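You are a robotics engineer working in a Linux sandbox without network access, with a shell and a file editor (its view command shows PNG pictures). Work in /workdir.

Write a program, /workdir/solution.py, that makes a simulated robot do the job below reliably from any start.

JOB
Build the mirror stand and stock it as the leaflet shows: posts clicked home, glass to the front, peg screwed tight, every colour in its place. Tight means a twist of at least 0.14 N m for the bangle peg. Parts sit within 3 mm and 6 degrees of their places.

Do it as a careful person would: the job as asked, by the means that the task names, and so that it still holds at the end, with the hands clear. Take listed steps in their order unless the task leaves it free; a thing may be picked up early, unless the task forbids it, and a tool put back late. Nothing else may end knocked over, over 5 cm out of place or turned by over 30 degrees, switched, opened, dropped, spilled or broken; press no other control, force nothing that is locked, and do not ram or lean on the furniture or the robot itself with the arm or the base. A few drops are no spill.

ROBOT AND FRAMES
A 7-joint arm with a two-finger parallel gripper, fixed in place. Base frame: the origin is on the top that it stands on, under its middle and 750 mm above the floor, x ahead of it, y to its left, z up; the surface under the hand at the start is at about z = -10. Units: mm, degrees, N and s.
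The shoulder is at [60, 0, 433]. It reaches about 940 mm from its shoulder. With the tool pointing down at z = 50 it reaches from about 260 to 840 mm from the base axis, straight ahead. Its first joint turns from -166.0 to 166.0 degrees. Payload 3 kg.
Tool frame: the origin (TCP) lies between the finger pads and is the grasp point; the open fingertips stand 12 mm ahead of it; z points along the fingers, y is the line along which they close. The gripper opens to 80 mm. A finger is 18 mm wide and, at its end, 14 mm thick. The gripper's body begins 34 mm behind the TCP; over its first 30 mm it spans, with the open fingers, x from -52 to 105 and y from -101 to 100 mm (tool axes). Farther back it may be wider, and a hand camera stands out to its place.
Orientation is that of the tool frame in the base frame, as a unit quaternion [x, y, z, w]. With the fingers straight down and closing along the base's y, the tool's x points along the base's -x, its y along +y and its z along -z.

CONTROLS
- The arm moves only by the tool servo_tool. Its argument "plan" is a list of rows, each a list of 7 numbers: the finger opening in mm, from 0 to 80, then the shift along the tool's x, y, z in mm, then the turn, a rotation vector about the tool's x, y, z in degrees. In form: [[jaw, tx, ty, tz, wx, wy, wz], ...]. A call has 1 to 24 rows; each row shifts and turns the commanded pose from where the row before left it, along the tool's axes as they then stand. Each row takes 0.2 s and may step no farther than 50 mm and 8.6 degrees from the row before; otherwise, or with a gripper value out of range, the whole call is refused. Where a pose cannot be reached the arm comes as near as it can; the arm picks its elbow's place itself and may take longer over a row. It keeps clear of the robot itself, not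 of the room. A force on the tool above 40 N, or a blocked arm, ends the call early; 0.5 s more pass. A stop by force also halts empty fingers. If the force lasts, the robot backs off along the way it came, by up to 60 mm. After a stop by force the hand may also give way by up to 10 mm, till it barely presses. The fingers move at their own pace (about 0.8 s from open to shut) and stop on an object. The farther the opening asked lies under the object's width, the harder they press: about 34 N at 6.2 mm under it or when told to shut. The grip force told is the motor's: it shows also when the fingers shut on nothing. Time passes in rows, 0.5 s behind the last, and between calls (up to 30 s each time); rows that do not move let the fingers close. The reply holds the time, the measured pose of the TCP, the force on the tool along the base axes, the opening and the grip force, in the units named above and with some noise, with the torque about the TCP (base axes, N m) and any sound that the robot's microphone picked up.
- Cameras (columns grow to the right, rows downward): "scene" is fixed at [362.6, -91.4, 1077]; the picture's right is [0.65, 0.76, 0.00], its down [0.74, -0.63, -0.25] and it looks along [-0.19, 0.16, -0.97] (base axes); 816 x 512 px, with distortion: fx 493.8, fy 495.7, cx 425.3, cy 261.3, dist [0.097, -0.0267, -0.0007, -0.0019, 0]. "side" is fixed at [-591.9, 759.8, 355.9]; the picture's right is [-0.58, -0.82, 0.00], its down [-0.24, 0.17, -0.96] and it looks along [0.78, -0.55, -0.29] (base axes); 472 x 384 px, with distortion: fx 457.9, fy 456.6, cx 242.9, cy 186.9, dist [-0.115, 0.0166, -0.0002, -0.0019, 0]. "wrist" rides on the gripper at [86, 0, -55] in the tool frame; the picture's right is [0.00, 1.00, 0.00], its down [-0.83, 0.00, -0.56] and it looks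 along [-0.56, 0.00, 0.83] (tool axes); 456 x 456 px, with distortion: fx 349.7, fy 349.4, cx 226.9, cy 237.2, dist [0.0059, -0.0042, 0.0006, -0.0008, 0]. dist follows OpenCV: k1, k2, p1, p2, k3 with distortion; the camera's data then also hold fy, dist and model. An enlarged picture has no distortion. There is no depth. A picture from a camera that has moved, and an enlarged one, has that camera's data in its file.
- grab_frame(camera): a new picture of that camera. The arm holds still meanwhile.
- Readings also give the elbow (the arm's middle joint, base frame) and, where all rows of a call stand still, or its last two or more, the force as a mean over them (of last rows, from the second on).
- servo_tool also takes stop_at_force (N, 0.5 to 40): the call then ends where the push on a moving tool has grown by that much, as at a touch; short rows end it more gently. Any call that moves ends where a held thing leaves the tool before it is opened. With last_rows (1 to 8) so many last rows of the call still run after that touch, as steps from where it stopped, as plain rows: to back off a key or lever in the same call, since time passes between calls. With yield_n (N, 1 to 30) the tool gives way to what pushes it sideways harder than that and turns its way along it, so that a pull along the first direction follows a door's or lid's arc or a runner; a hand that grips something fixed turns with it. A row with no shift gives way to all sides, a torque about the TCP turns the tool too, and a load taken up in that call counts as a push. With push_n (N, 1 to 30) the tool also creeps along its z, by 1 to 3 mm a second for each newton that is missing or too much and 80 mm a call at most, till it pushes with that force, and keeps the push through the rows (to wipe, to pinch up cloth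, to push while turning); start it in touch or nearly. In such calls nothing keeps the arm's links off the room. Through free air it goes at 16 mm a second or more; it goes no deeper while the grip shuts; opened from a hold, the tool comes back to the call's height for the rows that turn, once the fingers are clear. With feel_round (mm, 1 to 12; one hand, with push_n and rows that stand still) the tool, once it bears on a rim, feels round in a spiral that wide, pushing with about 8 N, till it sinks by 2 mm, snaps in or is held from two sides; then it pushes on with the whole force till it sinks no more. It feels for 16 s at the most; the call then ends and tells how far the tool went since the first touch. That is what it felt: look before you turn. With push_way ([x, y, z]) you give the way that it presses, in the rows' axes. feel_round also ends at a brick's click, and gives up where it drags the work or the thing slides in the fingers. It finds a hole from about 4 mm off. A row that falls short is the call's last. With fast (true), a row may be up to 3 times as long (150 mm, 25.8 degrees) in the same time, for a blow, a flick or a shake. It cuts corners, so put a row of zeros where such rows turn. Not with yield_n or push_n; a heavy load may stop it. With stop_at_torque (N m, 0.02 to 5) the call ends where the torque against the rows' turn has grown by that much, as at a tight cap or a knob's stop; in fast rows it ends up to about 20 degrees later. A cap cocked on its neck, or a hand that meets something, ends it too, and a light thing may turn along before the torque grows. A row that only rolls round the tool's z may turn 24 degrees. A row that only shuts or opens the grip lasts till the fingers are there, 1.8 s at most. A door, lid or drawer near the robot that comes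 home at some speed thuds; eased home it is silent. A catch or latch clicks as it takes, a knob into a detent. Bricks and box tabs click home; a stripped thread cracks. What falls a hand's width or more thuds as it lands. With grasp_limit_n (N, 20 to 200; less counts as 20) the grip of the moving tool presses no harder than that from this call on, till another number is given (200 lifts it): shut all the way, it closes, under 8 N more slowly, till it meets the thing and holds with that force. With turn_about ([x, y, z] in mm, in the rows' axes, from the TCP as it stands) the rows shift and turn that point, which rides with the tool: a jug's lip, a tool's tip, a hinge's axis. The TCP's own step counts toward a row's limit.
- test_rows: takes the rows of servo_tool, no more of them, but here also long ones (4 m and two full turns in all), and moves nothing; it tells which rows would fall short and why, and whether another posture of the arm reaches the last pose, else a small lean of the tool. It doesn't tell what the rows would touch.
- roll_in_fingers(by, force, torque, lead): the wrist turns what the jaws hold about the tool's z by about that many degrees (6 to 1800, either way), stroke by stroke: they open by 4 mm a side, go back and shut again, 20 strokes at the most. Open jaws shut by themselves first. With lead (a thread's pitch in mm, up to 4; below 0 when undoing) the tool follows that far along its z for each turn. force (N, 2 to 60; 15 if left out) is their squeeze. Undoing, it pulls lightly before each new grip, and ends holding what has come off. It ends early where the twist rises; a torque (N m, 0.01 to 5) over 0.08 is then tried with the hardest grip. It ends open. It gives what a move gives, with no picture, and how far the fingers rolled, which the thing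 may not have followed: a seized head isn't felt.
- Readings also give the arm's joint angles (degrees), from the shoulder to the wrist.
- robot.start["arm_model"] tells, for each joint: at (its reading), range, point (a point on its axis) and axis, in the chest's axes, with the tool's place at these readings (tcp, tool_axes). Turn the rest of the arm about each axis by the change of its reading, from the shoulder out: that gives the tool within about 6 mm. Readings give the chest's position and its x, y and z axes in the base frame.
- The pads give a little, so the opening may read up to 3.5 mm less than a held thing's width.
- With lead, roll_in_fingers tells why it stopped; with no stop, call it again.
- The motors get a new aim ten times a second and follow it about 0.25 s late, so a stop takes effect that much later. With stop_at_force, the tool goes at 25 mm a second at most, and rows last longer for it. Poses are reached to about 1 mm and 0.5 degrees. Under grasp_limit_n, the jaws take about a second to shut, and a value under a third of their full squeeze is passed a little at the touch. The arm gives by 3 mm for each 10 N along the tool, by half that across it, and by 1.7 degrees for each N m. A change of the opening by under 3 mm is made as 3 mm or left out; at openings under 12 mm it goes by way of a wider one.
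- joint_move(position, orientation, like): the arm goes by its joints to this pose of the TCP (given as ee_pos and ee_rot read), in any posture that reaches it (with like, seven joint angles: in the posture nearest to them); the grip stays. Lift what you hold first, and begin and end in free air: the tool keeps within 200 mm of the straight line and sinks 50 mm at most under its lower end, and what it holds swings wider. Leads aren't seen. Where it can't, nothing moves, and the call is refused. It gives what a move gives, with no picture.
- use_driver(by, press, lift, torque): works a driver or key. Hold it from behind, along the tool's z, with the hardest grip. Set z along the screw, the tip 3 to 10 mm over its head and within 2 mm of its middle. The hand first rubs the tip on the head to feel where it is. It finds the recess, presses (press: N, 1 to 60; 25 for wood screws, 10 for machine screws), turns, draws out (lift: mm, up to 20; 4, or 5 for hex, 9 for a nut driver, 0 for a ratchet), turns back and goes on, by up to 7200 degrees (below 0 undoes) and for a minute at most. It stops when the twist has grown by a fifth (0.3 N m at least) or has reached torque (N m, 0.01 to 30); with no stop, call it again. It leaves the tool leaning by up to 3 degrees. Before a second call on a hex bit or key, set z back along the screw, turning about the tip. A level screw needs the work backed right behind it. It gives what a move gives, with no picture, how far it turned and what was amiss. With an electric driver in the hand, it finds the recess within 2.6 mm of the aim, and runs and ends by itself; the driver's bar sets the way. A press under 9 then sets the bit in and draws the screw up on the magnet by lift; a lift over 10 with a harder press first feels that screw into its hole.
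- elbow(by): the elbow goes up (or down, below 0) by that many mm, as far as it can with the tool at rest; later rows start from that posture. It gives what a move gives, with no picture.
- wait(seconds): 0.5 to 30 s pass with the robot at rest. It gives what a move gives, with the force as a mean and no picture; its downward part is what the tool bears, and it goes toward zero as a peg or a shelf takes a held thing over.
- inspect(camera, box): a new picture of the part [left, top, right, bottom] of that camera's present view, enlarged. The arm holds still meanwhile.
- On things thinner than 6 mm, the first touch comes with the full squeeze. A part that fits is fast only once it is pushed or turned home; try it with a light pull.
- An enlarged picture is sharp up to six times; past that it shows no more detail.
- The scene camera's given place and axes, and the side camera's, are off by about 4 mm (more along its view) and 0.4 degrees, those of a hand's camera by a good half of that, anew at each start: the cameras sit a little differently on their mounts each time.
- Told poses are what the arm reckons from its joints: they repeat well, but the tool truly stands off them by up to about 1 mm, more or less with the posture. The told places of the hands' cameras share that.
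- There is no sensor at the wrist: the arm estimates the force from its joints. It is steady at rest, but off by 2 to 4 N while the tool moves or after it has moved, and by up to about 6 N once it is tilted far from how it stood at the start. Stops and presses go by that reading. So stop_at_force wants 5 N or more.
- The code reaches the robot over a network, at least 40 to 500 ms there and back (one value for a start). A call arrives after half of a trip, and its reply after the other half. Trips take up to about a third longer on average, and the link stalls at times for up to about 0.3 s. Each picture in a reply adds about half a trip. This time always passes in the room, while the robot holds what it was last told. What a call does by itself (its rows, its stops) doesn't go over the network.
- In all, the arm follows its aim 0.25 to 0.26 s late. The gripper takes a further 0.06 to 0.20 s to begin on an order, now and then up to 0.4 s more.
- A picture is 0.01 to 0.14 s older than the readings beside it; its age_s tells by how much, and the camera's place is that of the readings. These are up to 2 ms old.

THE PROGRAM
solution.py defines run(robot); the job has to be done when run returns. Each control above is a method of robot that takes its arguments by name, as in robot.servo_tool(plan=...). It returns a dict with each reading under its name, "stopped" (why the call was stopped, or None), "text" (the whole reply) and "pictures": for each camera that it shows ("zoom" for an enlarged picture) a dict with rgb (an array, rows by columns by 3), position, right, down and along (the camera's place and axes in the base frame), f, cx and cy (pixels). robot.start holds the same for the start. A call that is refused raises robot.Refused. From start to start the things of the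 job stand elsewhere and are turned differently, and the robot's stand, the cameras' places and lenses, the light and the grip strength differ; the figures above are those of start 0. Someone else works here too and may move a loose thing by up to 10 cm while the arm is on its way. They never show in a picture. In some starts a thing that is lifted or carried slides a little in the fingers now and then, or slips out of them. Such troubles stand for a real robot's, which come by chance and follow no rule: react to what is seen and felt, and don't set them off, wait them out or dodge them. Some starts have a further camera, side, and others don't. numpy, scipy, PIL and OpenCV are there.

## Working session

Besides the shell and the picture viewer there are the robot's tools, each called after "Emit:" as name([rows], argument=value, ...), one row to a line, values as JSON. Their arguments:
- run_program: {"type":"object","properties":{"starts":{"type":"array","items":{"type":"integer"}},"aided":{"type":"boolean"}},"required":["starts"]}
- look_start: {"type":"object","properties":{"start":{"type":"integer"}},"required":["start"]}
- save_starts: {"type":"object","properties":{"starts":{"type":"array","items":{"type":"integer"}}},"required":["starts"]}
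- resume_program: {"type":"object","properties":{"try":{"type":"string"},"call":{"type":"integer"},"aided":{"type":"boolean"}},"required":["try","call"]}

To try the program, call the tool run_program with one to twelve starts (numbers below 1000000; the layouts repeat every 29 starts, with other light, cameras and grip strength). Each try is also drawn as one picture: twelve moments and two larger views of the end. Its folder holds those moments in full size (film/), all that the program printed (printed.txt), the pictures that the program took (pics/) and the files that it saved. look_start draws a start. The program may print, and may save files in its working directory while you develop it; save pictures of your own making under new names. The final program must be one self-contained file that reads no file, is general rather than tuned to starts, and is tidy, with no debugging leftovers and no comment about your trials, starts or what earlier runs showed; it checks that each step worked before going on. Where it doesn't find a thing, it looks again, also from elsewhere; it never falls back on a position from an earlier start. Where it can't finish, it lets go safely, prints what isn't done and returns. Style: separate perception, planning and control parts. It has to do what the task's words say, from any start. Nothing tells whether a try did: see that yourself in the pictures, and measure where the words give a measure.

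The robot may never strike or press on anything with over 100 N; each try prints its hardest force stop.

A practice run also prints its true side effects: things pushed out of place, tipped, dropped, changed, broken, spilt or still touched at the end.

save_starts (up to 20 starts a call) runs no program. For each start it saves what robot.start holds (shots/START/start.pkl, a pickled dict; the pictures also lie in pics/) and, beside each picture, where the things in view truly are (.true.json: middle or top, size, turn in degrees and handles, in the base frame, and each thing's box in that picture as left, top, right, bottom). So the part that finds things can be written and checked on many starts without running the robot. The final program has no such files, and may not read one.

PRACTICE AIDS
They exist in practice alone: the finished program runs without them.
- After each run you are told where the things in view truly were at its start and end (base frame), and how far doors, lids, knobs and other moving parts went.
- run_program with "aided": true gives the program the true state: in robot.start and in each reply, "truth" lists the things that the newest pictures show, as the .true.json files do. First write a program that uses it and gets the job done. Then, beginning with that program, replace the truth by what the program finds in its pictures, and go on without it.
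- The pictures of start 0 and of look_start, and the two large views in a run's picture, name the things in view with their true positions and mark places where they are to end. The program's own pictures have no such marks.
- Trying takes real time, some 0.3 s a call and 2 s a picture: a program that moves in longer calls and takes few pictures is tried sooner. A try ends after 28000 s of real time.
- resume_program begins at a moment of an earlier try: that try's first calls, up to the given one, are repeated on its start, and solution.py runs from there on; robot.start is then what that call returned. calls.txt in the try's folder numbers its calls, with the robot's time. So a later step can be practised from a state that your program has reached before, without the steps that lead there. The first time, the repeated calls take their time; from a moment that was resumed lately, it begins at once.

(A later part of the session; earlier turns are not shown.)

```bash
cd /workdir/dev; cat parts/64_hand.py parts/70_job.py; cat dev.py
```

```text
TIGHT, SCREW_TWIST = 0.14, 0.33  # N m
PUSH, SCREW_GRIP = 12.0, 26.0  # N
RING = np.array([pose(yaw=a)[:3, 0] for a in (0, 180, 60, 240, 120, 300)])
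PROBES = (np.vstack([(0, 0, 0), 1.3 * RING]),  # level offsets at which a seat is tried; x runs along the pads
          np.vstack([(0, 0, 0), 2.6 * RING[:2], 4.4 * RING[:2], 2.6 * RING[2:], 6.2 * RING[:2]]))


class Fitter:
    """Takes parts and fits them into their seats."""

    def __init__(self, arm, world, scout):
        self.arm, self.world, self.scout = arm, world, scout
        self.part = self.grasp = None  # the part in the hand and how it is held
        self.origin = None  # the seat that it was taken from

    def hold(self, part, grasp):
        self.part, self.grasp = part, grasp
        self.scout.load = Boxes() if part is None else part.kind.shape.boxes.at(inv(grasp.T))

    def travel_to(self, tool, station):
        self.scout.target = station.tool
        q = solve_joints(tool[None], station.q, 40)[0]
        if np.isnan(q).any():
            q = postures(tool, self.world.obstacles())[0][0]
        if np.isnan(q).any():
            raise Setback("the arm does not reach there")
        self.scout.travel(q, [blend(tool, station.tool, t) for t in (0.33, 0.67, 1)])

    def has_dropped(self):
        """Whether the part has left the fingers; it then counts as lost below the hand."""
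        if self.part is None or self.arm.width > min(self.grasp.width - 3, 6):
            return False
        print(f"The {self.part.name} has slipped out of the hand.")
        self.part.last_place = self.arm.tool[:3, 3]
        self.hold(None, None)
        self.arm.set_jaw(14)
        return True

    def check_grip(self):
        if self.has_dropped():
            raise Moved("the hand is empty")

    def reach_in(self, goal):
        """Brings the empty fingers to a pose, trying to either side where they land on a rim; tells whether they got there."""
        arm, back = self.arm, unit((self.arm.tool - goal)[:3, 3])
        arm.move(shifted(goal, 24 * back), step=5, stop_at_force=9)
        for aside in (0, 0, 0.9, -0.9, 1.8, -1.8):
            away = max(apart(arm.tool, goal)[0], 16)
            for distance in (away + 7, away + 4.5, away + 2):
                arm.move(shifted(goal @ pose(aside), distance * back))
            blocked = arm.move(goal @ pose(aside), step=3, stop_at_force=9) and apart(arm.tool, goal)[0] > 2 + abs(aside)
            log('at grasp', blocked, (inv(goal) @ arm.tool)[:3, 3], rotvec(inv(goal) @ arm.tool))
            if not blocked:
                return True
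        return False

    def pick(self, part, take):
        arm = self.arm
        self.travel_to(take.clear, take)
        arm.set_jaw(take.opening)
        planned = part.T
        if not self.scout.check(part):
            raise Moved(f"the {part.name} is not where it was")
        goal = part.kind.aligned(part.T, planned) @ take.grasp.T
        if max(np.divide(apart(goal, planned @ take.grasp.T), (3, 4))) > 1:
            raise Moved(f"the {part.name} has shifted")
        arm.move(shifted(goal, take.clear[:3, 3] - take.tool[:3, 3]))
        blocked = not self.reach_in(goal)
        if not blocked:
            arm.set_jaw(0)
            log('grip', arm.width, take.grasp.width, arm.reading['grip_force'], arm.force)
        if blocked or not -4.5 < arm.width - take.grasp.width < 3:
            arm.set_jaw(take.opening)
            arm.move(take.clear, step=12)
            part.lose()
            raise Setback(f"the fingers did not get hold of the {part.name}")
        miss = inv(goal) @ arm.tool  # the closing fingers put right what is missed across them
        self.hold(part, Grasp(take.grasp.T @ twist([miss[0, 3], 0, miss[2, 3], 0, rotvec(miss)[1], 0]), take.grasp.width))
        self.origin, part.T, part.taken = present_seat(self.world, part, part.T), None, True
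        arm.nudge((self.origin.entry + HOVER) * UP, step=10)
        self.check_grip()

    def look_at_held(self):
        """Takes the hold on the part from a look at it; tells whether it is still a firm one."""
        kind, held = self.part.kind, inv(self.grasp.T)
        view = self.arm.look(kind.shape.boxes.at(self.arm.tool @ held).corners(), 14)
        held, score = fit_in_hand(view, kind, held)
        log('held', score, (held @ self.grasp.T)[:3, 3], rotvec(held @ self.grasp.T))
        keep('held', view=view, name=self.part.name, T=held, T0=inv(self.grasp.T))
        swing = norm(rotvec(held @ self.grasp.T))
        if score > 0.3:
            self.hold(self.part, Grasp(inv(held), self.grasp.width))
        return score <= 0.3 or swing < 25

    def bring(self, give, seat):
        """Carries the held part over a seat and looks at both; gives the station and the tool's goal as they then are."""
        world, part = self.world, self.part
        for _ in range(4):
            self.travel_to(raised(give.tool, seat.entry + HOVER - give.height), give)
            self.check_grip()
            if seat.final:
                self.scout.track_board(part)
                seat = world.seat(part)
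            if not self.look_at_held() and seat.final:
                break
            goal = part.kind.aligned(seat.T, give.tool @ inv(self.grasp.T)) @ self.grasp.T
            if max(np.divide(apart(raised(goal, seat.entry + HOVER), self.arm.tool), (4, 2.5))) < 1:
                return give, goal
            give = plan_release(world, part, self.grasp, seat)
            if give is None:
                break
        raise Setback(f"the {part.name} cannot be put there as it is held")

    def sink(self, goal, height, step):
        """Pushes down toward a height over the goal for as long as the part gives; tells how high it ends."""
        before, above = np.inf, (self.arm.tool - goal)[2, 3]
        while above > height + 1 and above < before - 0.5:
            self.check_grip()
            stopped = self.arm.nudge((height - above) * UP, step=step, stop_at_force=PUSH)
            before, above = above, (self.arm.tool - goal)[2, 3]
            log('sink', stopped, self.arm.tool[:3, 3] - goal[:3, 3], self.arm.force)
        return above

    def insert(self, goal, seat, height, offsets):
        """Brings the held part into its seat, trying round the aim where it lands on the rim; tells whether it went in."""
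        arm, foot = self.arm, inv(self.grasp.T)[:3, 3]
        for offset in apply(pose(yaw=yaw_of(goal, 1) - 90), offsets):
            past = pose(yaw=-0.8 * np.sign(yaw_of(inv(goal) @ arm.tool)))  # the wrist stops short of small turns
            if arm.move(raised(goal, seat.entry + 8) @ past, stop_at_force=PUSH + 3):
                break
            arm.move(raised(goal, seat.entry + 6))
            lean = (goal - arm.tool)[:3, :3] @ foot * (1, 1, 0)
            arm.move(shifted(goal, offset + lean + (seat.entry + 3) * UP))
            log('above', arm.tool[:3, 3] - goal[:3, 3] - lean, rotvec(arm.tool @ inv(goal)), arm.force)
            inside = max(height, seat.entry - 7)
            if self.sink(goal, inside, 1.3) < max(inside + 1.5, seat.entry - 4):
                self.sink(goal, max(height, min(inside, 3)), 2.5)
                return True
        arm.move(raised(goal, seat.entry + HOVER))
        return False

    def press(self, force):
        self.arm.nudge(-UP * (7 + 0.35 * force), step=0.8, stop_at_force=max(5.0, force - max(0, self.arm.force[2] - 2)))

    def put(self, give, seat):
        arm, part = self.arm, self.part
        for offsets in PROBES:
            give, goal = self.bring(give, seat)
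            arm.sounds = ""
            if self.insert(goal, seat, give.height, offsets):
                break
        else:
            raise Setback(f"the {part.name} does not go into its place")
        if not give.height:
            self.press(seat.press)
            if part.kind is POST and seat.final and not arm.sounds:
                self.press(seat.press + 6)
            log('pressed', arm.tool[:3, 3] - goal[:3, 3], arm.force, arm.sounds)
        self.check_grip()
        fast = self.screw() if seat.threaded else part.kind is not POST or bool(arm.sounds)
        arm.set_jaw(give.opening, grasp_limit_n=200)
        part.T = goal @ inv(self.grasp.T)
        self.hold(None, None)
        arm.nudge(give.clear[:3, 3] - give.tool[:3, 3], step=12)
        if seat.final:
            self.confirm(part, fast)
        else:
            self.scout.check(part)

    def confirm(self, part, fast):
        """Looks whether a part sits in its place; it is done if it has also been made fast."""
        self.scout.track_board(part)
        seat = self.world.seat(part)
        part.T = seat.T
        if not self.scout.check(part, None if part.kind is BANGLE else seat):
            raise Setback(f"the {part.name} is not in its place")
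        off, angle = part.kind.misfit(part.T, seat.T)
        part.placed = fast and (seat.threaded or (off < (2.3 if part.kind is BANGLE else 3) and angle < 4))
        log('placed', part.name, part.placed, off, angle)
        if part.placed:
            part.T = seat.T

    def press_home(self, part):
        """Presses on a part that has entered its seat; it is done if its top is then where it belongs."""
        arm, seat = self.arm, self.world.seat(part)
        station = plan_press(self.world, apply(part.T, (0, 0, part.kind.height)))
        if station is not None:
            self.travel_to(station.clear, station)
            arm.set_jaw(0)
            arm.move(raised(station.tool, 3), step=4, stop_at_force=PUSH)
            home = raised(station.tool, (seat.T - part.T)[2, 3] - TIPTOE)
            self.sink(home, 1, 1.0)
            self.press(seat.press)
            log('pressed home', (arm.tool - home)[2, 3])
            if abs(arm.tool - home)[2, 3] < 2.4:
                part.T, part.placed = seat.T, True
            arm.move(station.clear, step=12)

    def screw_home(self, part):
        """Takes hold of the peg where it stands on its stud and screws it tight."""
        arm, seat = self.arm, self.world.seat(part)
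        station = min(giving_stations(self.world, part, seat, part.kind.grasps), key=lambda s: s.cost, default=None)
        if station is not None:
            self.travel_to(station.clear, station)
            arm.set_jaw(56)
            arm.move(raised(station.tool, 2), step=4, stop_at_force=PUSH)
            arm.set_jaw(0)
            fast = self.screw()
            arm.set_jaw(56, grasp_limit_n=200)
            arm.nudge(UP * BACK, step=12)
            self.confirm(part, fast)

    def shove(self, by):
        """Moves the hand on stroke by stroke, for as long as what it pushes gives way."""
        arm, start, way = self.arm, self.arm.tool, unit(by)
        for _ in range(3 + int(norm(by) / 24)):
            left = norm(by) - (arm.tool - start)[:3, 3] @ way
            if left < 1.5 or norm(arm.force) > 30:
                return
            arm.nudge(min(left, 36) * way, step=1.6, stop_at_force=20)

    def heave(self, by):
        """Pushes a heavy thing in short strokes that rise, so that the fingers do not wedge it against the table."""
        arm, start, way = self.arm, self.arm.tool, unit(by)
        up = start[:3, 2] / start[2, 2]
        for _ in range(2 + int(norm(by) / 4)):
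            arm.nudge(11 * way + 7 * up, step=1.4, stop_at_force=20)
            gone = (arm.tool - start)[:3, 3]
            if (gone - gone[2] * up) @ way > norm(by) - 3:
                return
            arm.nudge(-7 * way)
            arm.nudge(1.5 * way - (gone[2] + 0.5) * up, step=2.5, stop_at_force=9)

    def slide(self, slide):
        """Slides a thing along and looks where it is then; gives the shift that it made."""
        arm, station, before = self.arm, slide.station, slide.T[:3, 3].copy()
        self.travel_to(station.clear, station)
        arm.set_jaw(station.opening)
        if self.reach_in(station.tool):
            arm.set_jaw(station.opening if slide.play.any() else 0)
            (self.heave if slide.T is self.world.board else self.shove)(slide.play + slide.by)
            log('slid', (arm.tool - station.tool)[:3, 3], slide.by, slide.play, arm.force, arm.width)
            self.world.slide(slide.T, slide.motion(norm((arm.tool - station.tool)[:3, 3] - slide.play) / norm(slide.by)))
            arm.set_jaw(station.opening)
            arm.nudge(-0.7 * slide.play)
        else:
            self.world.mishaps.append(station.tool)
        arm.nudge(station.clear[:3, 3] - station.tool[:3, 3], step=12)
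        if slide.T is self.world.board:
            self.scout.find_board()
        else:
            self.scout.review(self.scout.look_over(slide.T[:3, 3]))
        return slide.T[:3, 3] - before

    def set_down(self):
        """Gets the hand empty: the part goes back to where it was, or to another free place."""
        world, part = self.world, self.part
        for seat in [self.origin] + resting_places(world, part, self.origin.T):
            give = plan_release(world, part, self.grasp, seat)
            try:
                if give is not None:
                    self.put(give, seat)
            except Setback as setback:
                print("Setback:", setback)
            if self.part is None:
                return
        self.arm.nudge(UP * (world.table - self.arm.tool[2, 3]), step=3, stop_at_force=8)
        self.arm.set_jaw(np.clip(self.arm.width + 7, 14, 80), grasp_limit_n=200)
        self.hold(None, None)
        self.arm.nudge(UP * BACK, step=12)

    def screw(self):
        """Turns the peg stroke by stroke; tells whether the twist, as it falls away when the fingers open, got enough."""
        arm = self.arm
        start, turned = arm.tool, 0.0
        low, high = roll_range(start, arm.joints, self.world.obstacles())
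        log('range', low, high)
        while turned < 360 * (STUD_TURNS + 3) and high > low:
            begin = yaw_of(inv(start) @ arm.tool)
            end = start @ pose(z=STUD_PITCH * min((turned + high - begin) / 360, STUD_TURNS), yaw=high)
            if arm.move(end, stop_at_torque=SCREW_TWIST, grasp_limit_n=SCREW_GRIP):
                arm.move(arm.tool @ pose(yaw=1.5))
            turned += yaw_of(inv(start) @ arm.tool) - begin
            twisting = arm.reading["torque"][2]
            arm.set_jaw(52)
            log('stroke', turned, twisting, twisting - arm.reading["torque"][2], arm.tool[:3, 3] - start[:3, 3])
            if twisting - arm.reading["torque"][2] > 1.5 * TIGHT:
                return True
            arm.move(end @ pose(yaw=low - high))
            arm.set_jaw(0)
        return False


# ======================================================================= the job


class Job:
    def __init__(self, robot):
        self.arm, self.world = Arm(robot), World()
        self.scout = Scout(self.arm, self.world)
        self.fitter = Fitter(self.arm, self.world, self.scout)
        self.slides = []  # the poses of the things that were slid, with their shifts
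        self.uneasy = False  # whether something went wrong that may have upset the work
        self.doubts = 0  # how often in a row no plan was found
        self.pressed = set()  # the parts that have been pressed home in vain since they were last taken

    def work_on(self, parts):
        for part in parts:
            if self.world.depth_in_seat(part, part.T) and part.kind is PEG:
                return self.fitter.screw_home(part)
            if self.world.depth_in_seat(part, part.T) and part.kind is not BANGLE and part not in self.pressed:
                self.pressed.add(part)
                return self.fitter.press_home(part)
        plan = plan_step(self.world, parts)
        self.doubts = self.doubts + 1 if plan is None else 0
        if plan is None:
            for part in parts:
                part.lose()
            raise (Setback if self.doubts < 3 else DeadEnd)(f"there is no way to move the {parts[0].name}")
        if isinstance(plan, Slide):
            log('== slide', plan.T[:3, 3], plan.by)
            return self.slides.append((plan.T, self.fitter.slide(plan)))
        take, give, seat, part = plan
        log('==', part.name, take.cost, give.cost, 'lean', take.grasp.lean, take.grasp.T[:3, 3], 'h', give.height, take.q, give.q)
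        self.pressed.discard(part)
        self.fitter.pick(part, take)
        return self.fitter.put(give, seat)

    def open_parts(self, names):
        return [self.world.parts[name] for name in names if not self.world.parts[name].placed]

    def advance(self, names):
        """Does the next thing that a step needs; tells whether there was nothing left."""
        if self.uneasy:
            self.uneasy = False
            self.scout.inspect_work()
        self.scout.find_lost()
        parts = self.open_parts(names)
        if parts:
            mark(self)
            self.work_on(parts)
        return not parts

    def make_room(self):
        slide = plan_board_slide(self.world)
        if slide:
            self.fitter.slide(slide)
        return True

    def put_trays_back(self):
        """Slides a tray back that was slid aside; tells whether none is left that can be."""
        for tray in (self.world.parts_tray, self.world.stock_tray):
            back = -sum((by for T, by in self.slides if T is tray), np.zeros(3))
            for by in np.outer((0.95, 0.8, 0.65, 0.5), back) if norm(back) > 25 else ():
                slide = Slide(tray, by)
                if slides_freely(self.world, slide) and plan_hand(self.world, slide):
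                    self.slides.append((tray, self.fitter.slide(slide)))
                    return False
        return True

    def persist(self, tries, action, *arguments):
        """Repeats an action till it tells that it is through, recovering from setbacks."""
        for _ in range(tries):
            try:
                if action(*arguments):
                    return True
            except Setback as setback:
                print("Setback:", setback)
                self.recover(setback)
        return False

    def recover(self, setback):
        """Gets the hand empty, and keeps in mind where things went wrong."""
        fitter = self.fitter
        self.arm.set_jaw(self.arm.jaw)
        self.uneasy = not isinstance(setback, Moved) and len(self.open_parts(KINDS)) < len(KINDS)
        if not fitter.has_dropped() and self.scout.target is not None and not isinstance(setback, Moved):
            self.world.mishaps.append(self.scout.target)
        if fitter.part is not None:
            fitter.set_down()

    def do(self):
        if not self.persist(3, self.scout.survey):
            raise DeadEnd("not all things on the table could be made out")
        self.persist(2, self.make_room)
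        for _ in range(3):
            for names in STEPS:
                if not self.persist(10 + 5 * len(names), self.advance, names):
                    raise DeadEnd("a step does not work out")
            self.persist(6, self.put_trays_back)
            self.persist(3, self.scout.inspect_work)
            if not self.open_parts(KINDS):
                return


def run(robot):
    job = Job(robot)
    try:
        job.do()
    except DeadEnd as reason:
        print("Stopping:", reason)
        job.persist(6, job.put_trays_back)
        job.persist(3, job.scout.withdraw)
    left = [part.name for part in job.open_parts(KINDS)]
    print("Not done: " + ", ".join(left) if left else "The mirror stand is built and stocked.")
# ---- dev only
import pickle,time,os,sys,json
np.set_printoptions(precision=2,suppress=True,linewidth=200)
CFG=json.load(open('/workdir/dev/cfg.json'))
KEPT=[];STATE={'n':0,'truth':[]};T0=time.time()
def log(*a): print(f"[{STATE['n']}]",*[round(float(x),2) if isinstance(x,(float,np.floating)) else x for x in a])
def plain(o):
    if isinstance(o,View): return dict(_v=1,told=o.told,tool=o.tool,joints=o.joints,T=o.T,f=o.f,centre=o.centre,png=cv2.imencode('.png',o.rgb.astype(np.uint8))[1],blinds=plain(o.blinds))
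    if isinstance(o,Boxes): return dict(_b=1,T=o.T,half=o.half)
    if isinstance(o,Shape): return dict(_s=1,rows=o.edges.rows,boxes=plain(o.boxes))
    if isinstance(o,World): return dict(_w=1,f={k:v for k,v in o.__dict__.items() if k!='parts'},p={n:{k:v for k,v in p.__dict__.items() if k!='kind'} for n,p in o.parts.items()})
    if isinstance(o,(list,tuple)): return [plain(x) for x in o]
    return copy.deepcopy(o)
def keep(tag,**k):
    with open('kept.pkl','ab') as f: pickle.dump(dict(tag=tag,n=STATE['n'],truth=STATE['truth'],**{a:plain(b) for a,b in k.items()}),f)
def mark(job):
    if STATE.get('last')==STATE['n'] and not STATE.get('end'): raise KeyboardInterrupt
    STATE['last']=STATE['n']
    log('MARK',round(time.time()-T0),'s');keep('mark',world=job.world,mount=job.arm.calibration.__dict__,jaw=job.arm.jaw)
_call=Arm.call
def call(self,control,**k):
    STATE['n']+=1
    try: r=_call(self,control,**k)
    except Setback as e: STATE['n']-=1;log('refused',np.array(k.get('like',[])),self.joints,str(e)[24:120]);raise
    with open('calls.pkl','ab') as f: pickle.dump((STATE['n'],control,k,{a:b for a,b in r.items() if a not in ('pictures','text')}),f)
    if r.get('truth') and 'job' in STATE:
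        STATE['truth']=r['truth'];f=STATE['job'].fitter;held=f.part.name.replace('first','grooved').replace('second','grooved') if f.part else None
        if 'ee_pos' in r:
          near=sorted([t for t in r['truth'] if t['name']==held],key=lambda t:norm(np.array(t['centre'])-r['ee_pos']))
          if near and norm(np.array(near[0]['centre'])-r['ee_pos'])<110:
            c=apply(inv(self.told),near[0]['centre']);o=STATE.get('inhand')
            if o is None or o[0]!=held: STATE['inhand']=(held,c)
            elif norm(c-o[1])>2.6 and self.jaw==0: log('TRUE SLIDE',held,c-o[1]);STATE['inhand']=(held,c)
          if not held: STATE['inhand']=None
          for t in r['truth']:
            if 'post' in t['name']: continue
            o=STATE.setdefault('where',{}).get(t['name']);STATE['where'][t['name']]=None if t['name']==held else t['centre']
            if o is not None and t['name']!=held and norm(np.array(o)-t['centre'])>4: log('TRUE MOVE',t['name'],o,t['centre'],t['tilt'],'tcp',r['ee_pos'])
          if held: STATE.setdefault('where',{})[held]=None
    extra={a:b for a,b in r.items() if not a.startswith('stopped in row') and a not in ('taken','stops so far','every row is in reach') and 'joints allow' not in a and 'times; it' not in a and a not in ('stopped','text','clock','ee_pos','ee_rot','force','mean force','torque','grip_width','grip_force','joint angles','elbow','truth','pictures','chest position','chest axes')}
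    if extra or (r['stopped'] and 'as much as' not in r['stopped']): log('  <',control,extra,r['stopped'] if r['stopped'] and 'as much as' not in r['stopped'] else '')
    return r
Arm.call=call
if CFG.get('aided'):
    SEEN={}
    _look=Arm.look
    def look(self,*a):
        v=_look(self,*a);SEEN.update({(t['name'],str(t['centre']) if 'post' in t['name'] else ''):t for t in STATE['truth']});return v
    Arm.look=look
    _survey=Scout.survey
    def survey(self): _survey(self);keep('truth',all=list(SEEN.values()));return True
    Scout.survey=survey
if 'run' in globals(): _run=run
else: _run=lambda robot: Job(robot).do()
_rec=Job.recover
def rec(self,s):
    _rec(self,s);STATE['sb']=STATE.get('sb',0)+(not isinstance(s,Moved))
    if STATE['sb']>=CFG.get('setbacks',4): raise KeyboardInterrupt
Job.recover=rec
_init=Job.__init__
def init(self,robot):
    _init(self,robot);STATE['job']=self
    if CFG.get('resume'):
        path,n=CFG['resume'];STATE['n']=n
        f=open(f'/workdir/runs/{path}/kept.pkl','rb')
        while True:
            d=pickle.load(f)
            if d['tag']=='mark' and d['n']==n: break
        self.world.__dict__.update(d['world']['f'])
        for k,v in d['world']['p'].items(): self.world.parts[k].__dict__.update(v)
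        for p in self.world.parts.values():
            if p.placed: p.T=self.world.seat(p).T
        self.arm.calibration.__dict__,self.arm.jaw=d['mount'],d['jaw']
        import glob
        self.arm.lenses={c:json.load(open(f'/workdir/runs/{CFG.get("first",path)}/pics/000_{c}.json'))|{'rgb':cv2.imread(f'/workdir/runs/{CFG.get("first",path)}/pics/000_{c}.png')} for c in ('wrist','scene')}
        Scout.survey=lambda self:True;self.world.room=self.world.room.copy()
Job.__init__=init
def run(robot):
    try: _run(robot)
    except (Setback,DeadEnd,KeyboardInterrupt) as e: print('ENDED',e)
    except Exception: import traceback;print('CRASH',traceback.format_exc())
    STATE['end']=1
    job=STATE['job'];mark(job)
    if job.world.board is not None: np.save('board.npy',job.world.board)
    print(' '*2600);print('open:',[n for n,p in job.world.parts.items() if not p.placed][:3],round(time.time()-T0),'s')
if CFG.get('script'): exec(open('/workdir/dev/'+CFG['script']).read())
```

```bash
cd /workdir/dev; cat parts/50_plan.py parts/52_plan2.py | cut -c1-200 | head -330
```

```text
# ====================================================================== planning

SHOULDER = np.array([60.0, 0.0, 433.0])
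ARM_LINKS = ((0, 0, 0), (0, -90, 0), (0, 90, 316), (82.5, 90, 0), (-82.5, -90, 384), (0, 90, 0), (88, 90, 0))
JOINT_SIGN = np.array([1, 1, 1, -1, 1, -1, 1.0])
JOINT_ZERO = np.array([0, 0, 0, 0, 0, 180, 0.0])
JOINT_RANGE = np.array([(-164, 164), (-99, 99), (-164, 164), (6, 174), (-164, 164), (-33, 179), (-209, 119.0)])
STRAIGHT_ELBOW = 27.0
ARM_BALLS = np.array([  # link, place on it, radius
    (1, 0, -150, 0, 62), (1, 0, 0, 70, 60), (0, 0, -70, 0, 60), (2, 0, 0, -80, 60), (2, 82, 55, 0, 56),
    (3, 0, 0, 55, 56), (3, -82, 80, 0, 58), (4, 0, 0, -220, 58), (4, 0, 50, -170, 45), (4, 0, 85, -110, 35),
    (4, 0, 90, -55, 38), (4, 0, 82, 0, 50), (4, 0, 35, 0, 50), (4, 0, -8, 0, 52), (5, 45, 0, 0, 48),
    (5, 88, 40, 0, 50), (5, 88, -15, 0, 50)], float)
FOREARM = slice(7, None)


def arm_frames(q):
    """The frames of the seven links and of the tool, for rows of joint angles."""
    angle = np.radians(np.atleast_2d(q) * JOINT_SIGN + JOINT_ZERO)
    T, frames = pose(*SHOULDER), []
    spin = np.tile(np.eye(4), (len(angle), 1, 1))
    for (a, alpha, d), c, s in zip(ARM_LINKS, np.cos(angle).T, np.sin(angle).T):
        spin[:, 0, 0], spin[:, 0, 1], spin[:, 1, 0], spin[:, 1, 1], spin[:, 2, 3] = c, -s, s, c, d
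        T = T @ (pose(a) @ turn(x=alpha)) @ spin
        frames.append(T)
    return np.stack(frames + [T @ pose(0, 0, 207, 180)], 1)


def solve_joints(targets, seeds, steps=14):
    """Joint angles near the seeds that reach the tool poses; NaN where none are found."""
    q = np.array(np.broadcast_to(seeds, (len(targets), 7)), float)
    lost = np.isnan(q).any(1)
    q[lost] = JOINT_RANGE.mean(1)
    low, high = JOINT_RANGE[:, 0] + 0.5, JOINT_RANGE[:, 1] - 0.5
    low[3] = STRAIGHT_ELBOW + 8
    free = np.ones_like(q)
    for _ in range(steps):
        F = arm_frames(q)
        twist_left = Rotation.from_matrix(targets[:, :3, :3] @ F[:, 7, :3, :3].transpose(0, 2, 1)).as_rotvec()
        error = np.hstack([targets[:, :3, 3] - F[:, 7, :3, 3], 250 * twist_left])
        if norm(error).max() < 0.1:
            break
        axes = F[:, :7, :3, 2] * JOINT_SIGN[:, None]
        Jt = np.concatenate([np.cross(axes, F[:, 7:, :3, 3] - F[:, :7, :3, 3]), 250 * axes], 2)
        W = Jt * free[..., None]
        dq = np.degrees(W @ np.linalg.solve(Jt.transpose(0, 2, 1) @ W + 60 * np.eye(6), error[..., None]))[..., 0]
        wanted = q + dq / np.maximum(abs(dq).max(1, keepdims=True) / 25, 1)
        q = np.clip(wanted, low, high)
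        free = np.where(q == wanted, 1.0, 0.01)
    q[lost | (norm(error) > 0.5)] = np.nan
    return q


def all_postures(targets):
    """Postures for each tool pose, found by putting the wrist at many places round the tool's axis."""
    z = targets[:, None, :3, 2]
    back = SHOULDER - targets[:, None, :3, 3] + 207 * z
    outward = -unit(back - z * (back * z).sum(2, keepdims=True))
    angle = np.radians(np.tile(np.arange(-120, 121, 5.0), 2))[:, None]
    x6 = outward * np.cos(angle) + np.cross(z, outward) * np.sin(angle)
    R6 = np.stack(np.broadcast_arrays(x6, -z, np.cross(z, x6)), 3)
    vx, vy, vz = np.moveaxis(((back + 88 * x6)[:, :, None] @ R6)[:, :, 0], 2, 0)  # the shoulder, from the wrist
    x7 = (-targets[:, None, None, :3, 0] @ R6)[:, :, 0]
    upper, fore = np.hypot(316, 82.5), np.hypot(384, 82.5)
    with np.errstate(invalid="ignore"):
        bend = np.arccos((vx ** 2 + vy ** 2 + vz ** 2 - upper ** 2 - fore ** 2) / (2 * upper * fore))
        q4 = -bend - np.arctan2(82.5, 316) - np.arctan2(82.5, 384)
        along = -384 - 316 * np.cos(q4) + 82.5 * np.sin(q4)
        q6 = np.arctan2(vx, vy) + np.repeat((1, -1), len(angle) // 2) * np.arccos(along / np.hypot(vx, vy))
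    q5 = np.arctan2(vz, vx * np.cos(q6) - vy * np.sin(q6))
    wrist = Rotation.from_euler("YZY", np.nan_to_num(np.stack([-q4, q5, -q6], 2)).reshape(-1, 3)).as_matrix()
    R3 = R6 @ (wrist @ turn(x=90)[:3, :3]).transpose(0, 2, 1).reshape(R6.shape)
    q = np.concatenate([np.stack([np.arctan2(s * R3[..., 1, 2], s * R3[..., 0, 2]),
                                  s * np.arccos(np.clip(R3[..., 2, 2], -1, 1)),
                                  np.arctan2(s * R3[..., 2, 1], -s * R3[..., 2, 0]),
                                  q4, q5, q6, np.arctan2(x7[..., 2], x7[..., 0])], 2) for s in (1, -1)], 1)
    middle = JOINT_RANGE.mean(1)
    return middle + wrap((np.degrees(q) - JOINT_ZERO) * JOINT_SIGN - middle)


def posture_cost(q):
    """Grows as joints near their ends, the arm stretches or the elbow swings out."""
    room = np.minimum(q - JOINT_RANGE[:, 0], JOINT_RANGE[:, 1] - q)
    cost = (ramp(room, np.array([25, 20, 25, 8, 25, 20, 30]), 0) ** 2).sum(-1) * 2.5
    cost += 3 * ramp(q[..., 3] - STRAIGHT_ELBOW, 40, 5) ** 2 + (q[..., 2] / 90) ** 2 + (q[..., 4] / 150) ** 2
    return np.where((room > (3, 3, 3, 0.4, 3, 3, 5)).all(-1), cost, np.inf)


def arm_clearance(q, obstacles):
    """The least gap of the arm's links to the obstacles; gaps within the robot, which it minds itself, count fourfold."""
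    q = np.atleast_2d(q)
    F = arm_frames(np.nan_to_num(q))
    links = F[:, ARM_BALLS[:, 0].astype(int)]
    balls = (links[..., :3, :3] @ ARM_BALLS[:, 1:4, None])[..., 0] + links[..., :3, 3]

    def gap(boxes, which):
        return (boxes.distance(balls[:, which].reshape(-1, 3)).reshape(len(q), -1) - ARM_BALLS[which, 4]).min(1)

    folded = norm(balls[:, :3, None] - balls[:, None, FOREARM]) - ARM_BALLS[:3, 4:] - ARM_BALLS[FOREARM, 4] - 18
    own = np.min([gap(STAND, slice(None)), gap(TRUNK, FOREARM), folded.min((1, 2)),
                  box_clearance(PALM, F[:, 7], STAND + TRUNK, 15.0)], 0)
    least = np.minimum(4 * own, gap(obstacles, FOREARM))
    return np.where(np.isnan(q).any(1), -1.0, least)


def postures(targets, obstacles, least_gap=6.0):
    """The best posture for each tool pose, and its cost (infinite where there is none)."""
    options = all_postures(np.asarray(targets).reshape(-1, 4, 4))
    plain = posture_cost(options)
    order = plain.argsort(1)
    rows = np.arange(len(options))
    best, cost = np.full((len(rows), 7), np.nan), np.full(len(rows), np.inf)
    for rank in (0, 1, 2, 3, 5, 7, 10, 14, 19):
        k = np.flatnonzero(plain[rows, order[:, rank]] + 0.1 < cost)
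        if not len(k):
            break
        q = options[k, order[k, rank]]
        gap = arm_clearance(q, obstacles)
        trial = np.where(gap > least_gap, plain[k, order[k, rank]] + 2 * ramp(gap, 45, least_gap) ** 2, np.inf)
        better = trial < cost[k]
        best[k[better]], cost[k[better]] = q[better], trial[better]
    return best, cost


HOVER = 18.0  # height over a seat's entry at which a part is clear of it
BACK = 60.0  # the hand comes and goes this far in a straight line


class Station:
    """A grasp on a part at some place: the tool's pose, posture and opening, and where the empty hand is clear."""

    def __init__(self, grasp, tool, height, opening, way, q, cost):
        self.grasp, self.tool, self.height, self.opening, self.q, self.cost = grasp, tool, height, opening, q, cost
        self.clear = shifted(tool, way * BACK)


def swept_clearance(moving, poses, by, fixed, enough=3.0):
    stops = np.concatenate([shifted(poses, by * t) for t in (0.12, 0.3, 0.52, 0.76, 1)])
    return box_clearance(moving, stops, fixed, enough).reshape(5, -1).min(0)


def finger_room(tools, width, seat, taking, own, others, fixtures):
    """For each tool pose the best height over the seat and finger opening, with a cost."""
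    best = np.tile([np.inf, 0, 0], (len(tools), 1))
    spares = (9, 6, 4, 2.8) if taking else (5, 2.8)
    openings = [min(80, max(14, width + 2 * spare)) for spare in spares]
    fit = [box_clearance(finger_boxes(opening), tools, own, 2.0) > 0.2 for opening in openings]
    for height in np.unique(np.append(np.arange(0, seat.sink, 2.0), seat.sink)):
        at = shifted(tools, UP * height)
        palm = np.zeros(len(at))
        hopeful = best[:, 0] > height / 12 + 0.15
        palm[hopeful] = box_clearance(PALM, at[hopeful], others, 12.0)
        for spare, opening, fits in zip(spares, openings, fit):
            cost = 1.5 * ramp(palm, 12, 2) ** 2 + height / 12 + (6 / spare ** 2 if taking else 0.3 / spare)
            k = np.flatnonzero((palm > 2) & fits & (cost < best[:, 0]))
            fingers = finger_boxes(opening, width)
            gap, fixed = (box_clearance(fingers, at[k], boxes, 5.0) for boxes in (others, fixtures))
            cost = cost[k] + 0.8 * ramp(gap, 4, 0.5) ** 2 + ramp(fixed - gap, 0, 3)
            better = (gap > 0.5) & (cost < best[k, 0])
            best[k[better]] = np.column_stack([cost[better], np.tile((height, opening), (better.sum(), 1))])
    return best.T


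def free_ways(tools, hand, own, others):
    """For each tool pose a direction in which the hand gets clear; NaN where there is none."""
    ways = np.full((len(tools), 3), np.nan)
    for up in (0, 1, 100, -0.3):
        k = np.flatnonzero(np.isnan(ways[:, 0]))
        way = unit(up * UP - tools[k, :3, 2])
        free = ((swept_clearance(hand, tools[k], way * BACK, others) > 0.5)
                & (swept_clearance(hand, tools[k], way * BACK, own) > -0.5))
        ways[k[free]] = way[free]
    return ways


def stations(world, part, seat, options, taking):
    """The grasps with which a part can be taken from a seat, or let go there."""
    obstacles = world.obstacles(part)
    others = (obstacles + STAND).within(seat.T[:3, 3], 400)
    own = part.kind.shape.boxes.at(seat.T)
    found = []
    if swept_clearance(own, [pose()], UP * (seat.entry + HOVER), STAND)[0] < 2:
        return found
    if part.T is None:  # it is in the hand, so the fingers are known to fit it
        own = own.grown(-1.9)
    for width in {g.width for g in options}:
        group = np.array([g for g in options if g.width == width])
        tools = np.array([seat.T @ g.T for g in group])
        k = (tools[:, 2, 2] < 0.15) & (abs(tools[:, 2, 1]) < 0.4)
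        group, tools = group[k], tools[k]
        costs, heights, openings = finger_room(tools, width, seat, taking, own, others, world.fixtures() + STAND)
        for opening in np.unique(openings[np.isfinite(costs)]):
            k = np.flatnonzero(np.isfinite(costs) & (openings == opening))
            at, rise = shifted(tools[k], UP * heights[k, None]), UP * (seat.entry + HOVER - heights[k, None])
            ways = free_ways(at, PALM + finger_boxes(opening), own, others)
            free = ~np.isnan(ways[:, 0]) & (swept_clearance(PALM + finger_boxes(width), at, rise, others) > 0.5)
            if free.any():
                k, at, rise, ways = k[free], at[free], rise[free], ways[free]
                q, extra = postures_through(at, (ways * BACK, rise), obstacles)
                extra += costs[k] + 3 * abs(at[:, 2, 1]) + [g.cost / 2 + world.mistrust(T) for g, T in zip(group[k], at)]
                found += [Station(*row) for row in zip(group[k], at, heights[k], openings[k], ways, q, extra)
                          if np.isfinite(row[-1])]
    return found


def postures_through(tools, shifts, obstacles):
    """Postures at the tool poses from which the arm can also go by each of the shifts, and their costs."""
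    ends = [tools] + [shifted(tools, by) for by in shifts]
    best, cost = np.full((len(tools), 7), np.nan), np.full(len(tools), np.inf)
    k = np.arange(len(tools))
    for lead in ends:
        seed, least = postures(lead[k], obstacles)
        k, seed, least = k[np.isfinite(least)], seed[np.isfinite(least)], least[np.isfinite(least)]
        if len(k):
            qs = [solve_joints(end[k], seed) for end in ends]
            trial = np.max([least] + [np.where(arm_clearance(q, obstacles) > 5, posture_cost(q), np.inf) for q in qs], 0)
            better = trial < cost[k]
            best[k[better]], cost[k[better]] = qs[0][better], trial[better]
            k = k[trial > least + 1]
        if not len(k):
            break
    return best, cost


def cheapest_pair(takes, gives):
    cheapest = {s.grasp.family: s for s in sorted(gives, key=lambda s: -s.cost)}
    pairs = [(a.cost + cheapest[a.grasp.family].cost, a, cheapest[a.grasp.family])
             for a in takes if a.grasp.family in cheapest]
    return min(pairs, key=first, default=(np.inf, None, None))


def related(kind, found):
    families = {s.grasp.family for s in found}
    return [g for g in kind.grasps if g.family in families]


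def present_seat(world, part, T):
    """The seat that a part at T has to be lifted out of; it cannot lie lower than what bears it."""
    depth, points = world.depth_in_seat(part, T), apply(T, part.kind.shape.edges.points)
    sunk = 0.0 if depth else np.clip((world.floor(points) - points[:, 2]).max(), 0, 2.5)
    return Seat(raised(T, sunk), depth or part.kind.stand * (T[2, 2] > 0.9))


def free_places(world, part, attitudes, near):
    """Seats on the table, tray or board where a part has room, handiest first."""
    places = [world.parts_tray @ pose(x, y) for x in (-70, 0, 70) for y in (-48, 0, 48)]
    places += [world.board @ pose(x, y, -BOARD_THICKNESS) for x in range(-550, 551, 100) for y in (-125, -215, -305)]
    places += [world.board @ pose(x, y) for x, y in ((-50, 12), (10, 12), (135, 20), (-140, 48), (0, 30))]
    places = np.array([T @ A for T in places for A in attitudes])
    room = box_clearance(part.kind.shape.boxes, shifted(places, 12 * UP), world.obstacles(part) + STAND)
    level = box_clearance(part.kind.shape.boxes.grown(1.0), shifted(places, 3.5 * UP), world.fixtures())
    places = sorted(places[(room > 9) & (level > 0) & world.over_table(places[:, :3, 3])],
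                    key=lambda T: abs(norm(T[:2, 3] - SHOULDER[:2]) - 430) + 0.3 * apart(T, near)[0])
    return [Seat(T, 0.0, 1.0) for T in places]


def resting_places(world, part, near):
    """Seats where a part can be stood upright in order to take it anew."""
    if part.kind.stand:
        taken = np.array([p.T[:3, 3] for p in world.parts.values() if p is not part and p.T is not None])
        return [Seat(T, part.kind.stand, part.kind.stand - 18) for T in world.stands(part) if norm(taken - T[:3, 3]).min() > 15]
    return free_places(world, part, [pose(yaw=a) for a in ((0,) if part.kind.round else (0, 45, 90, 135))], near)[:12]


DETOUR = 5.0  # the cost of setting a part down on its way


def plan_transfer(world, part, T, seat, gives):
    """How to take a part at T, and where to let go: at its seat, or first upright at a resting place."""
    kind = part.kind
    takes = stations(world, part, present_seat(world, part, T), kind.grasps, True)
    best = (*cheapest_pair(takes, gives), seat)
    if takes and gives:
        least = DETOUR + min(s.cost for s in takes) + min(s.cost for s in gives)
        for rest in resting_places(world, part, T) if best[0] > least + 1.5 else ():
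            cost, take, give = cheapest_pair(takes, stations(world, part, rest, related(kind, takes), False))
            if cost + DETOUR < best[0]:
                cost += DETOUR + cheapest_pair(stations(world, part, rest, related(kind, gives), True), gives)[0]
                best = min(best, (cost, take, give, rest), key=first)
            if best[0] < least + 2.5:
                break
    return best, takes


def roll_range(tool, q, obstacles):
    """How far the hand is free to roll back and forth about its axis."""
    hand, limits = PALM + finger_boxes(56), []
    for angles in np.outer((-1, 1), np.arange(0, 121, 5.0)):
        free = box_clearance(hand, [tool @ pose(yaw=a) for a in angles], obstacles + STAND, 8.0) > 6
        free &= (q[6] + angles > JOINT_RANGE[6, 0] + 5) & (q[6] + angles < JOINT_RANGE[6, 1] - 5)
        limits.append(angles[max(np.cumprod(free).sum() - 1, 0)])
    return limits


def giving_stations(world, part, seat, options):
    """The stations at a seat; at a thread the hand has to stand along it and have room for its strokes."""
    if not seat.threaded:
        return stations(world, part, seat, options, False)
    found = stations(world, part, seat, [g for g in options if g.lean < 3 and norm(g.T[:2, 3]) < 3], False)
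    obstacles = world.obstacles(part).within(seat.T[:3, 3], 300)
    for station in found:
        station.cost += 100 / max(np.ptp(roll_range(station.tool, station.q, obstacles)), 1)
    return found


def plan_release(world, part, grasp, seat):
    """The best station at which a part can be let go as it is held, or None."""
    options = [Grasp(pose(yaw=a) @ grasp.T, grasp.width) for a in part.kind.turns]
    return min(giving_stations(world, part, seat, options), key=lambda station: station.cost, default=None)


def plan_move(world, part):
    """The next move that brings a part toward its seat: (cost, station to take, station to give, seat)."""
    seat = world.seat(part)
    gives = giving_stations(world, part, seat, part.kind.grasps)
    best, takes = plan_transfer(world, part, part.T, seat, gives)
    if takes and gives and best[0] > 3 * DETOUR and part.T[2, 2] < 0.5:
        lying = shifted(part.T, -part.middle)
        lying = raised(lying, -part.kind.shape.edges.at(lying).points[:, 2].min())
        for rest in free_places(world, part, [pose(yaw=a) @ lying for a in range(0, 360, 60)], part.T)[:18]:
            cost, take, give = cheapest_pair(takes, stations(world, part, rest, related(part.kind, takes), False))
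            if cost + DETOUR < best[0]:
                cost += DETOUR + plan_transfer(world, part, rest.T, seat, gives)[0][0]
                if cost < best[0]:
                    return cost, take, give, rest
    return best
```

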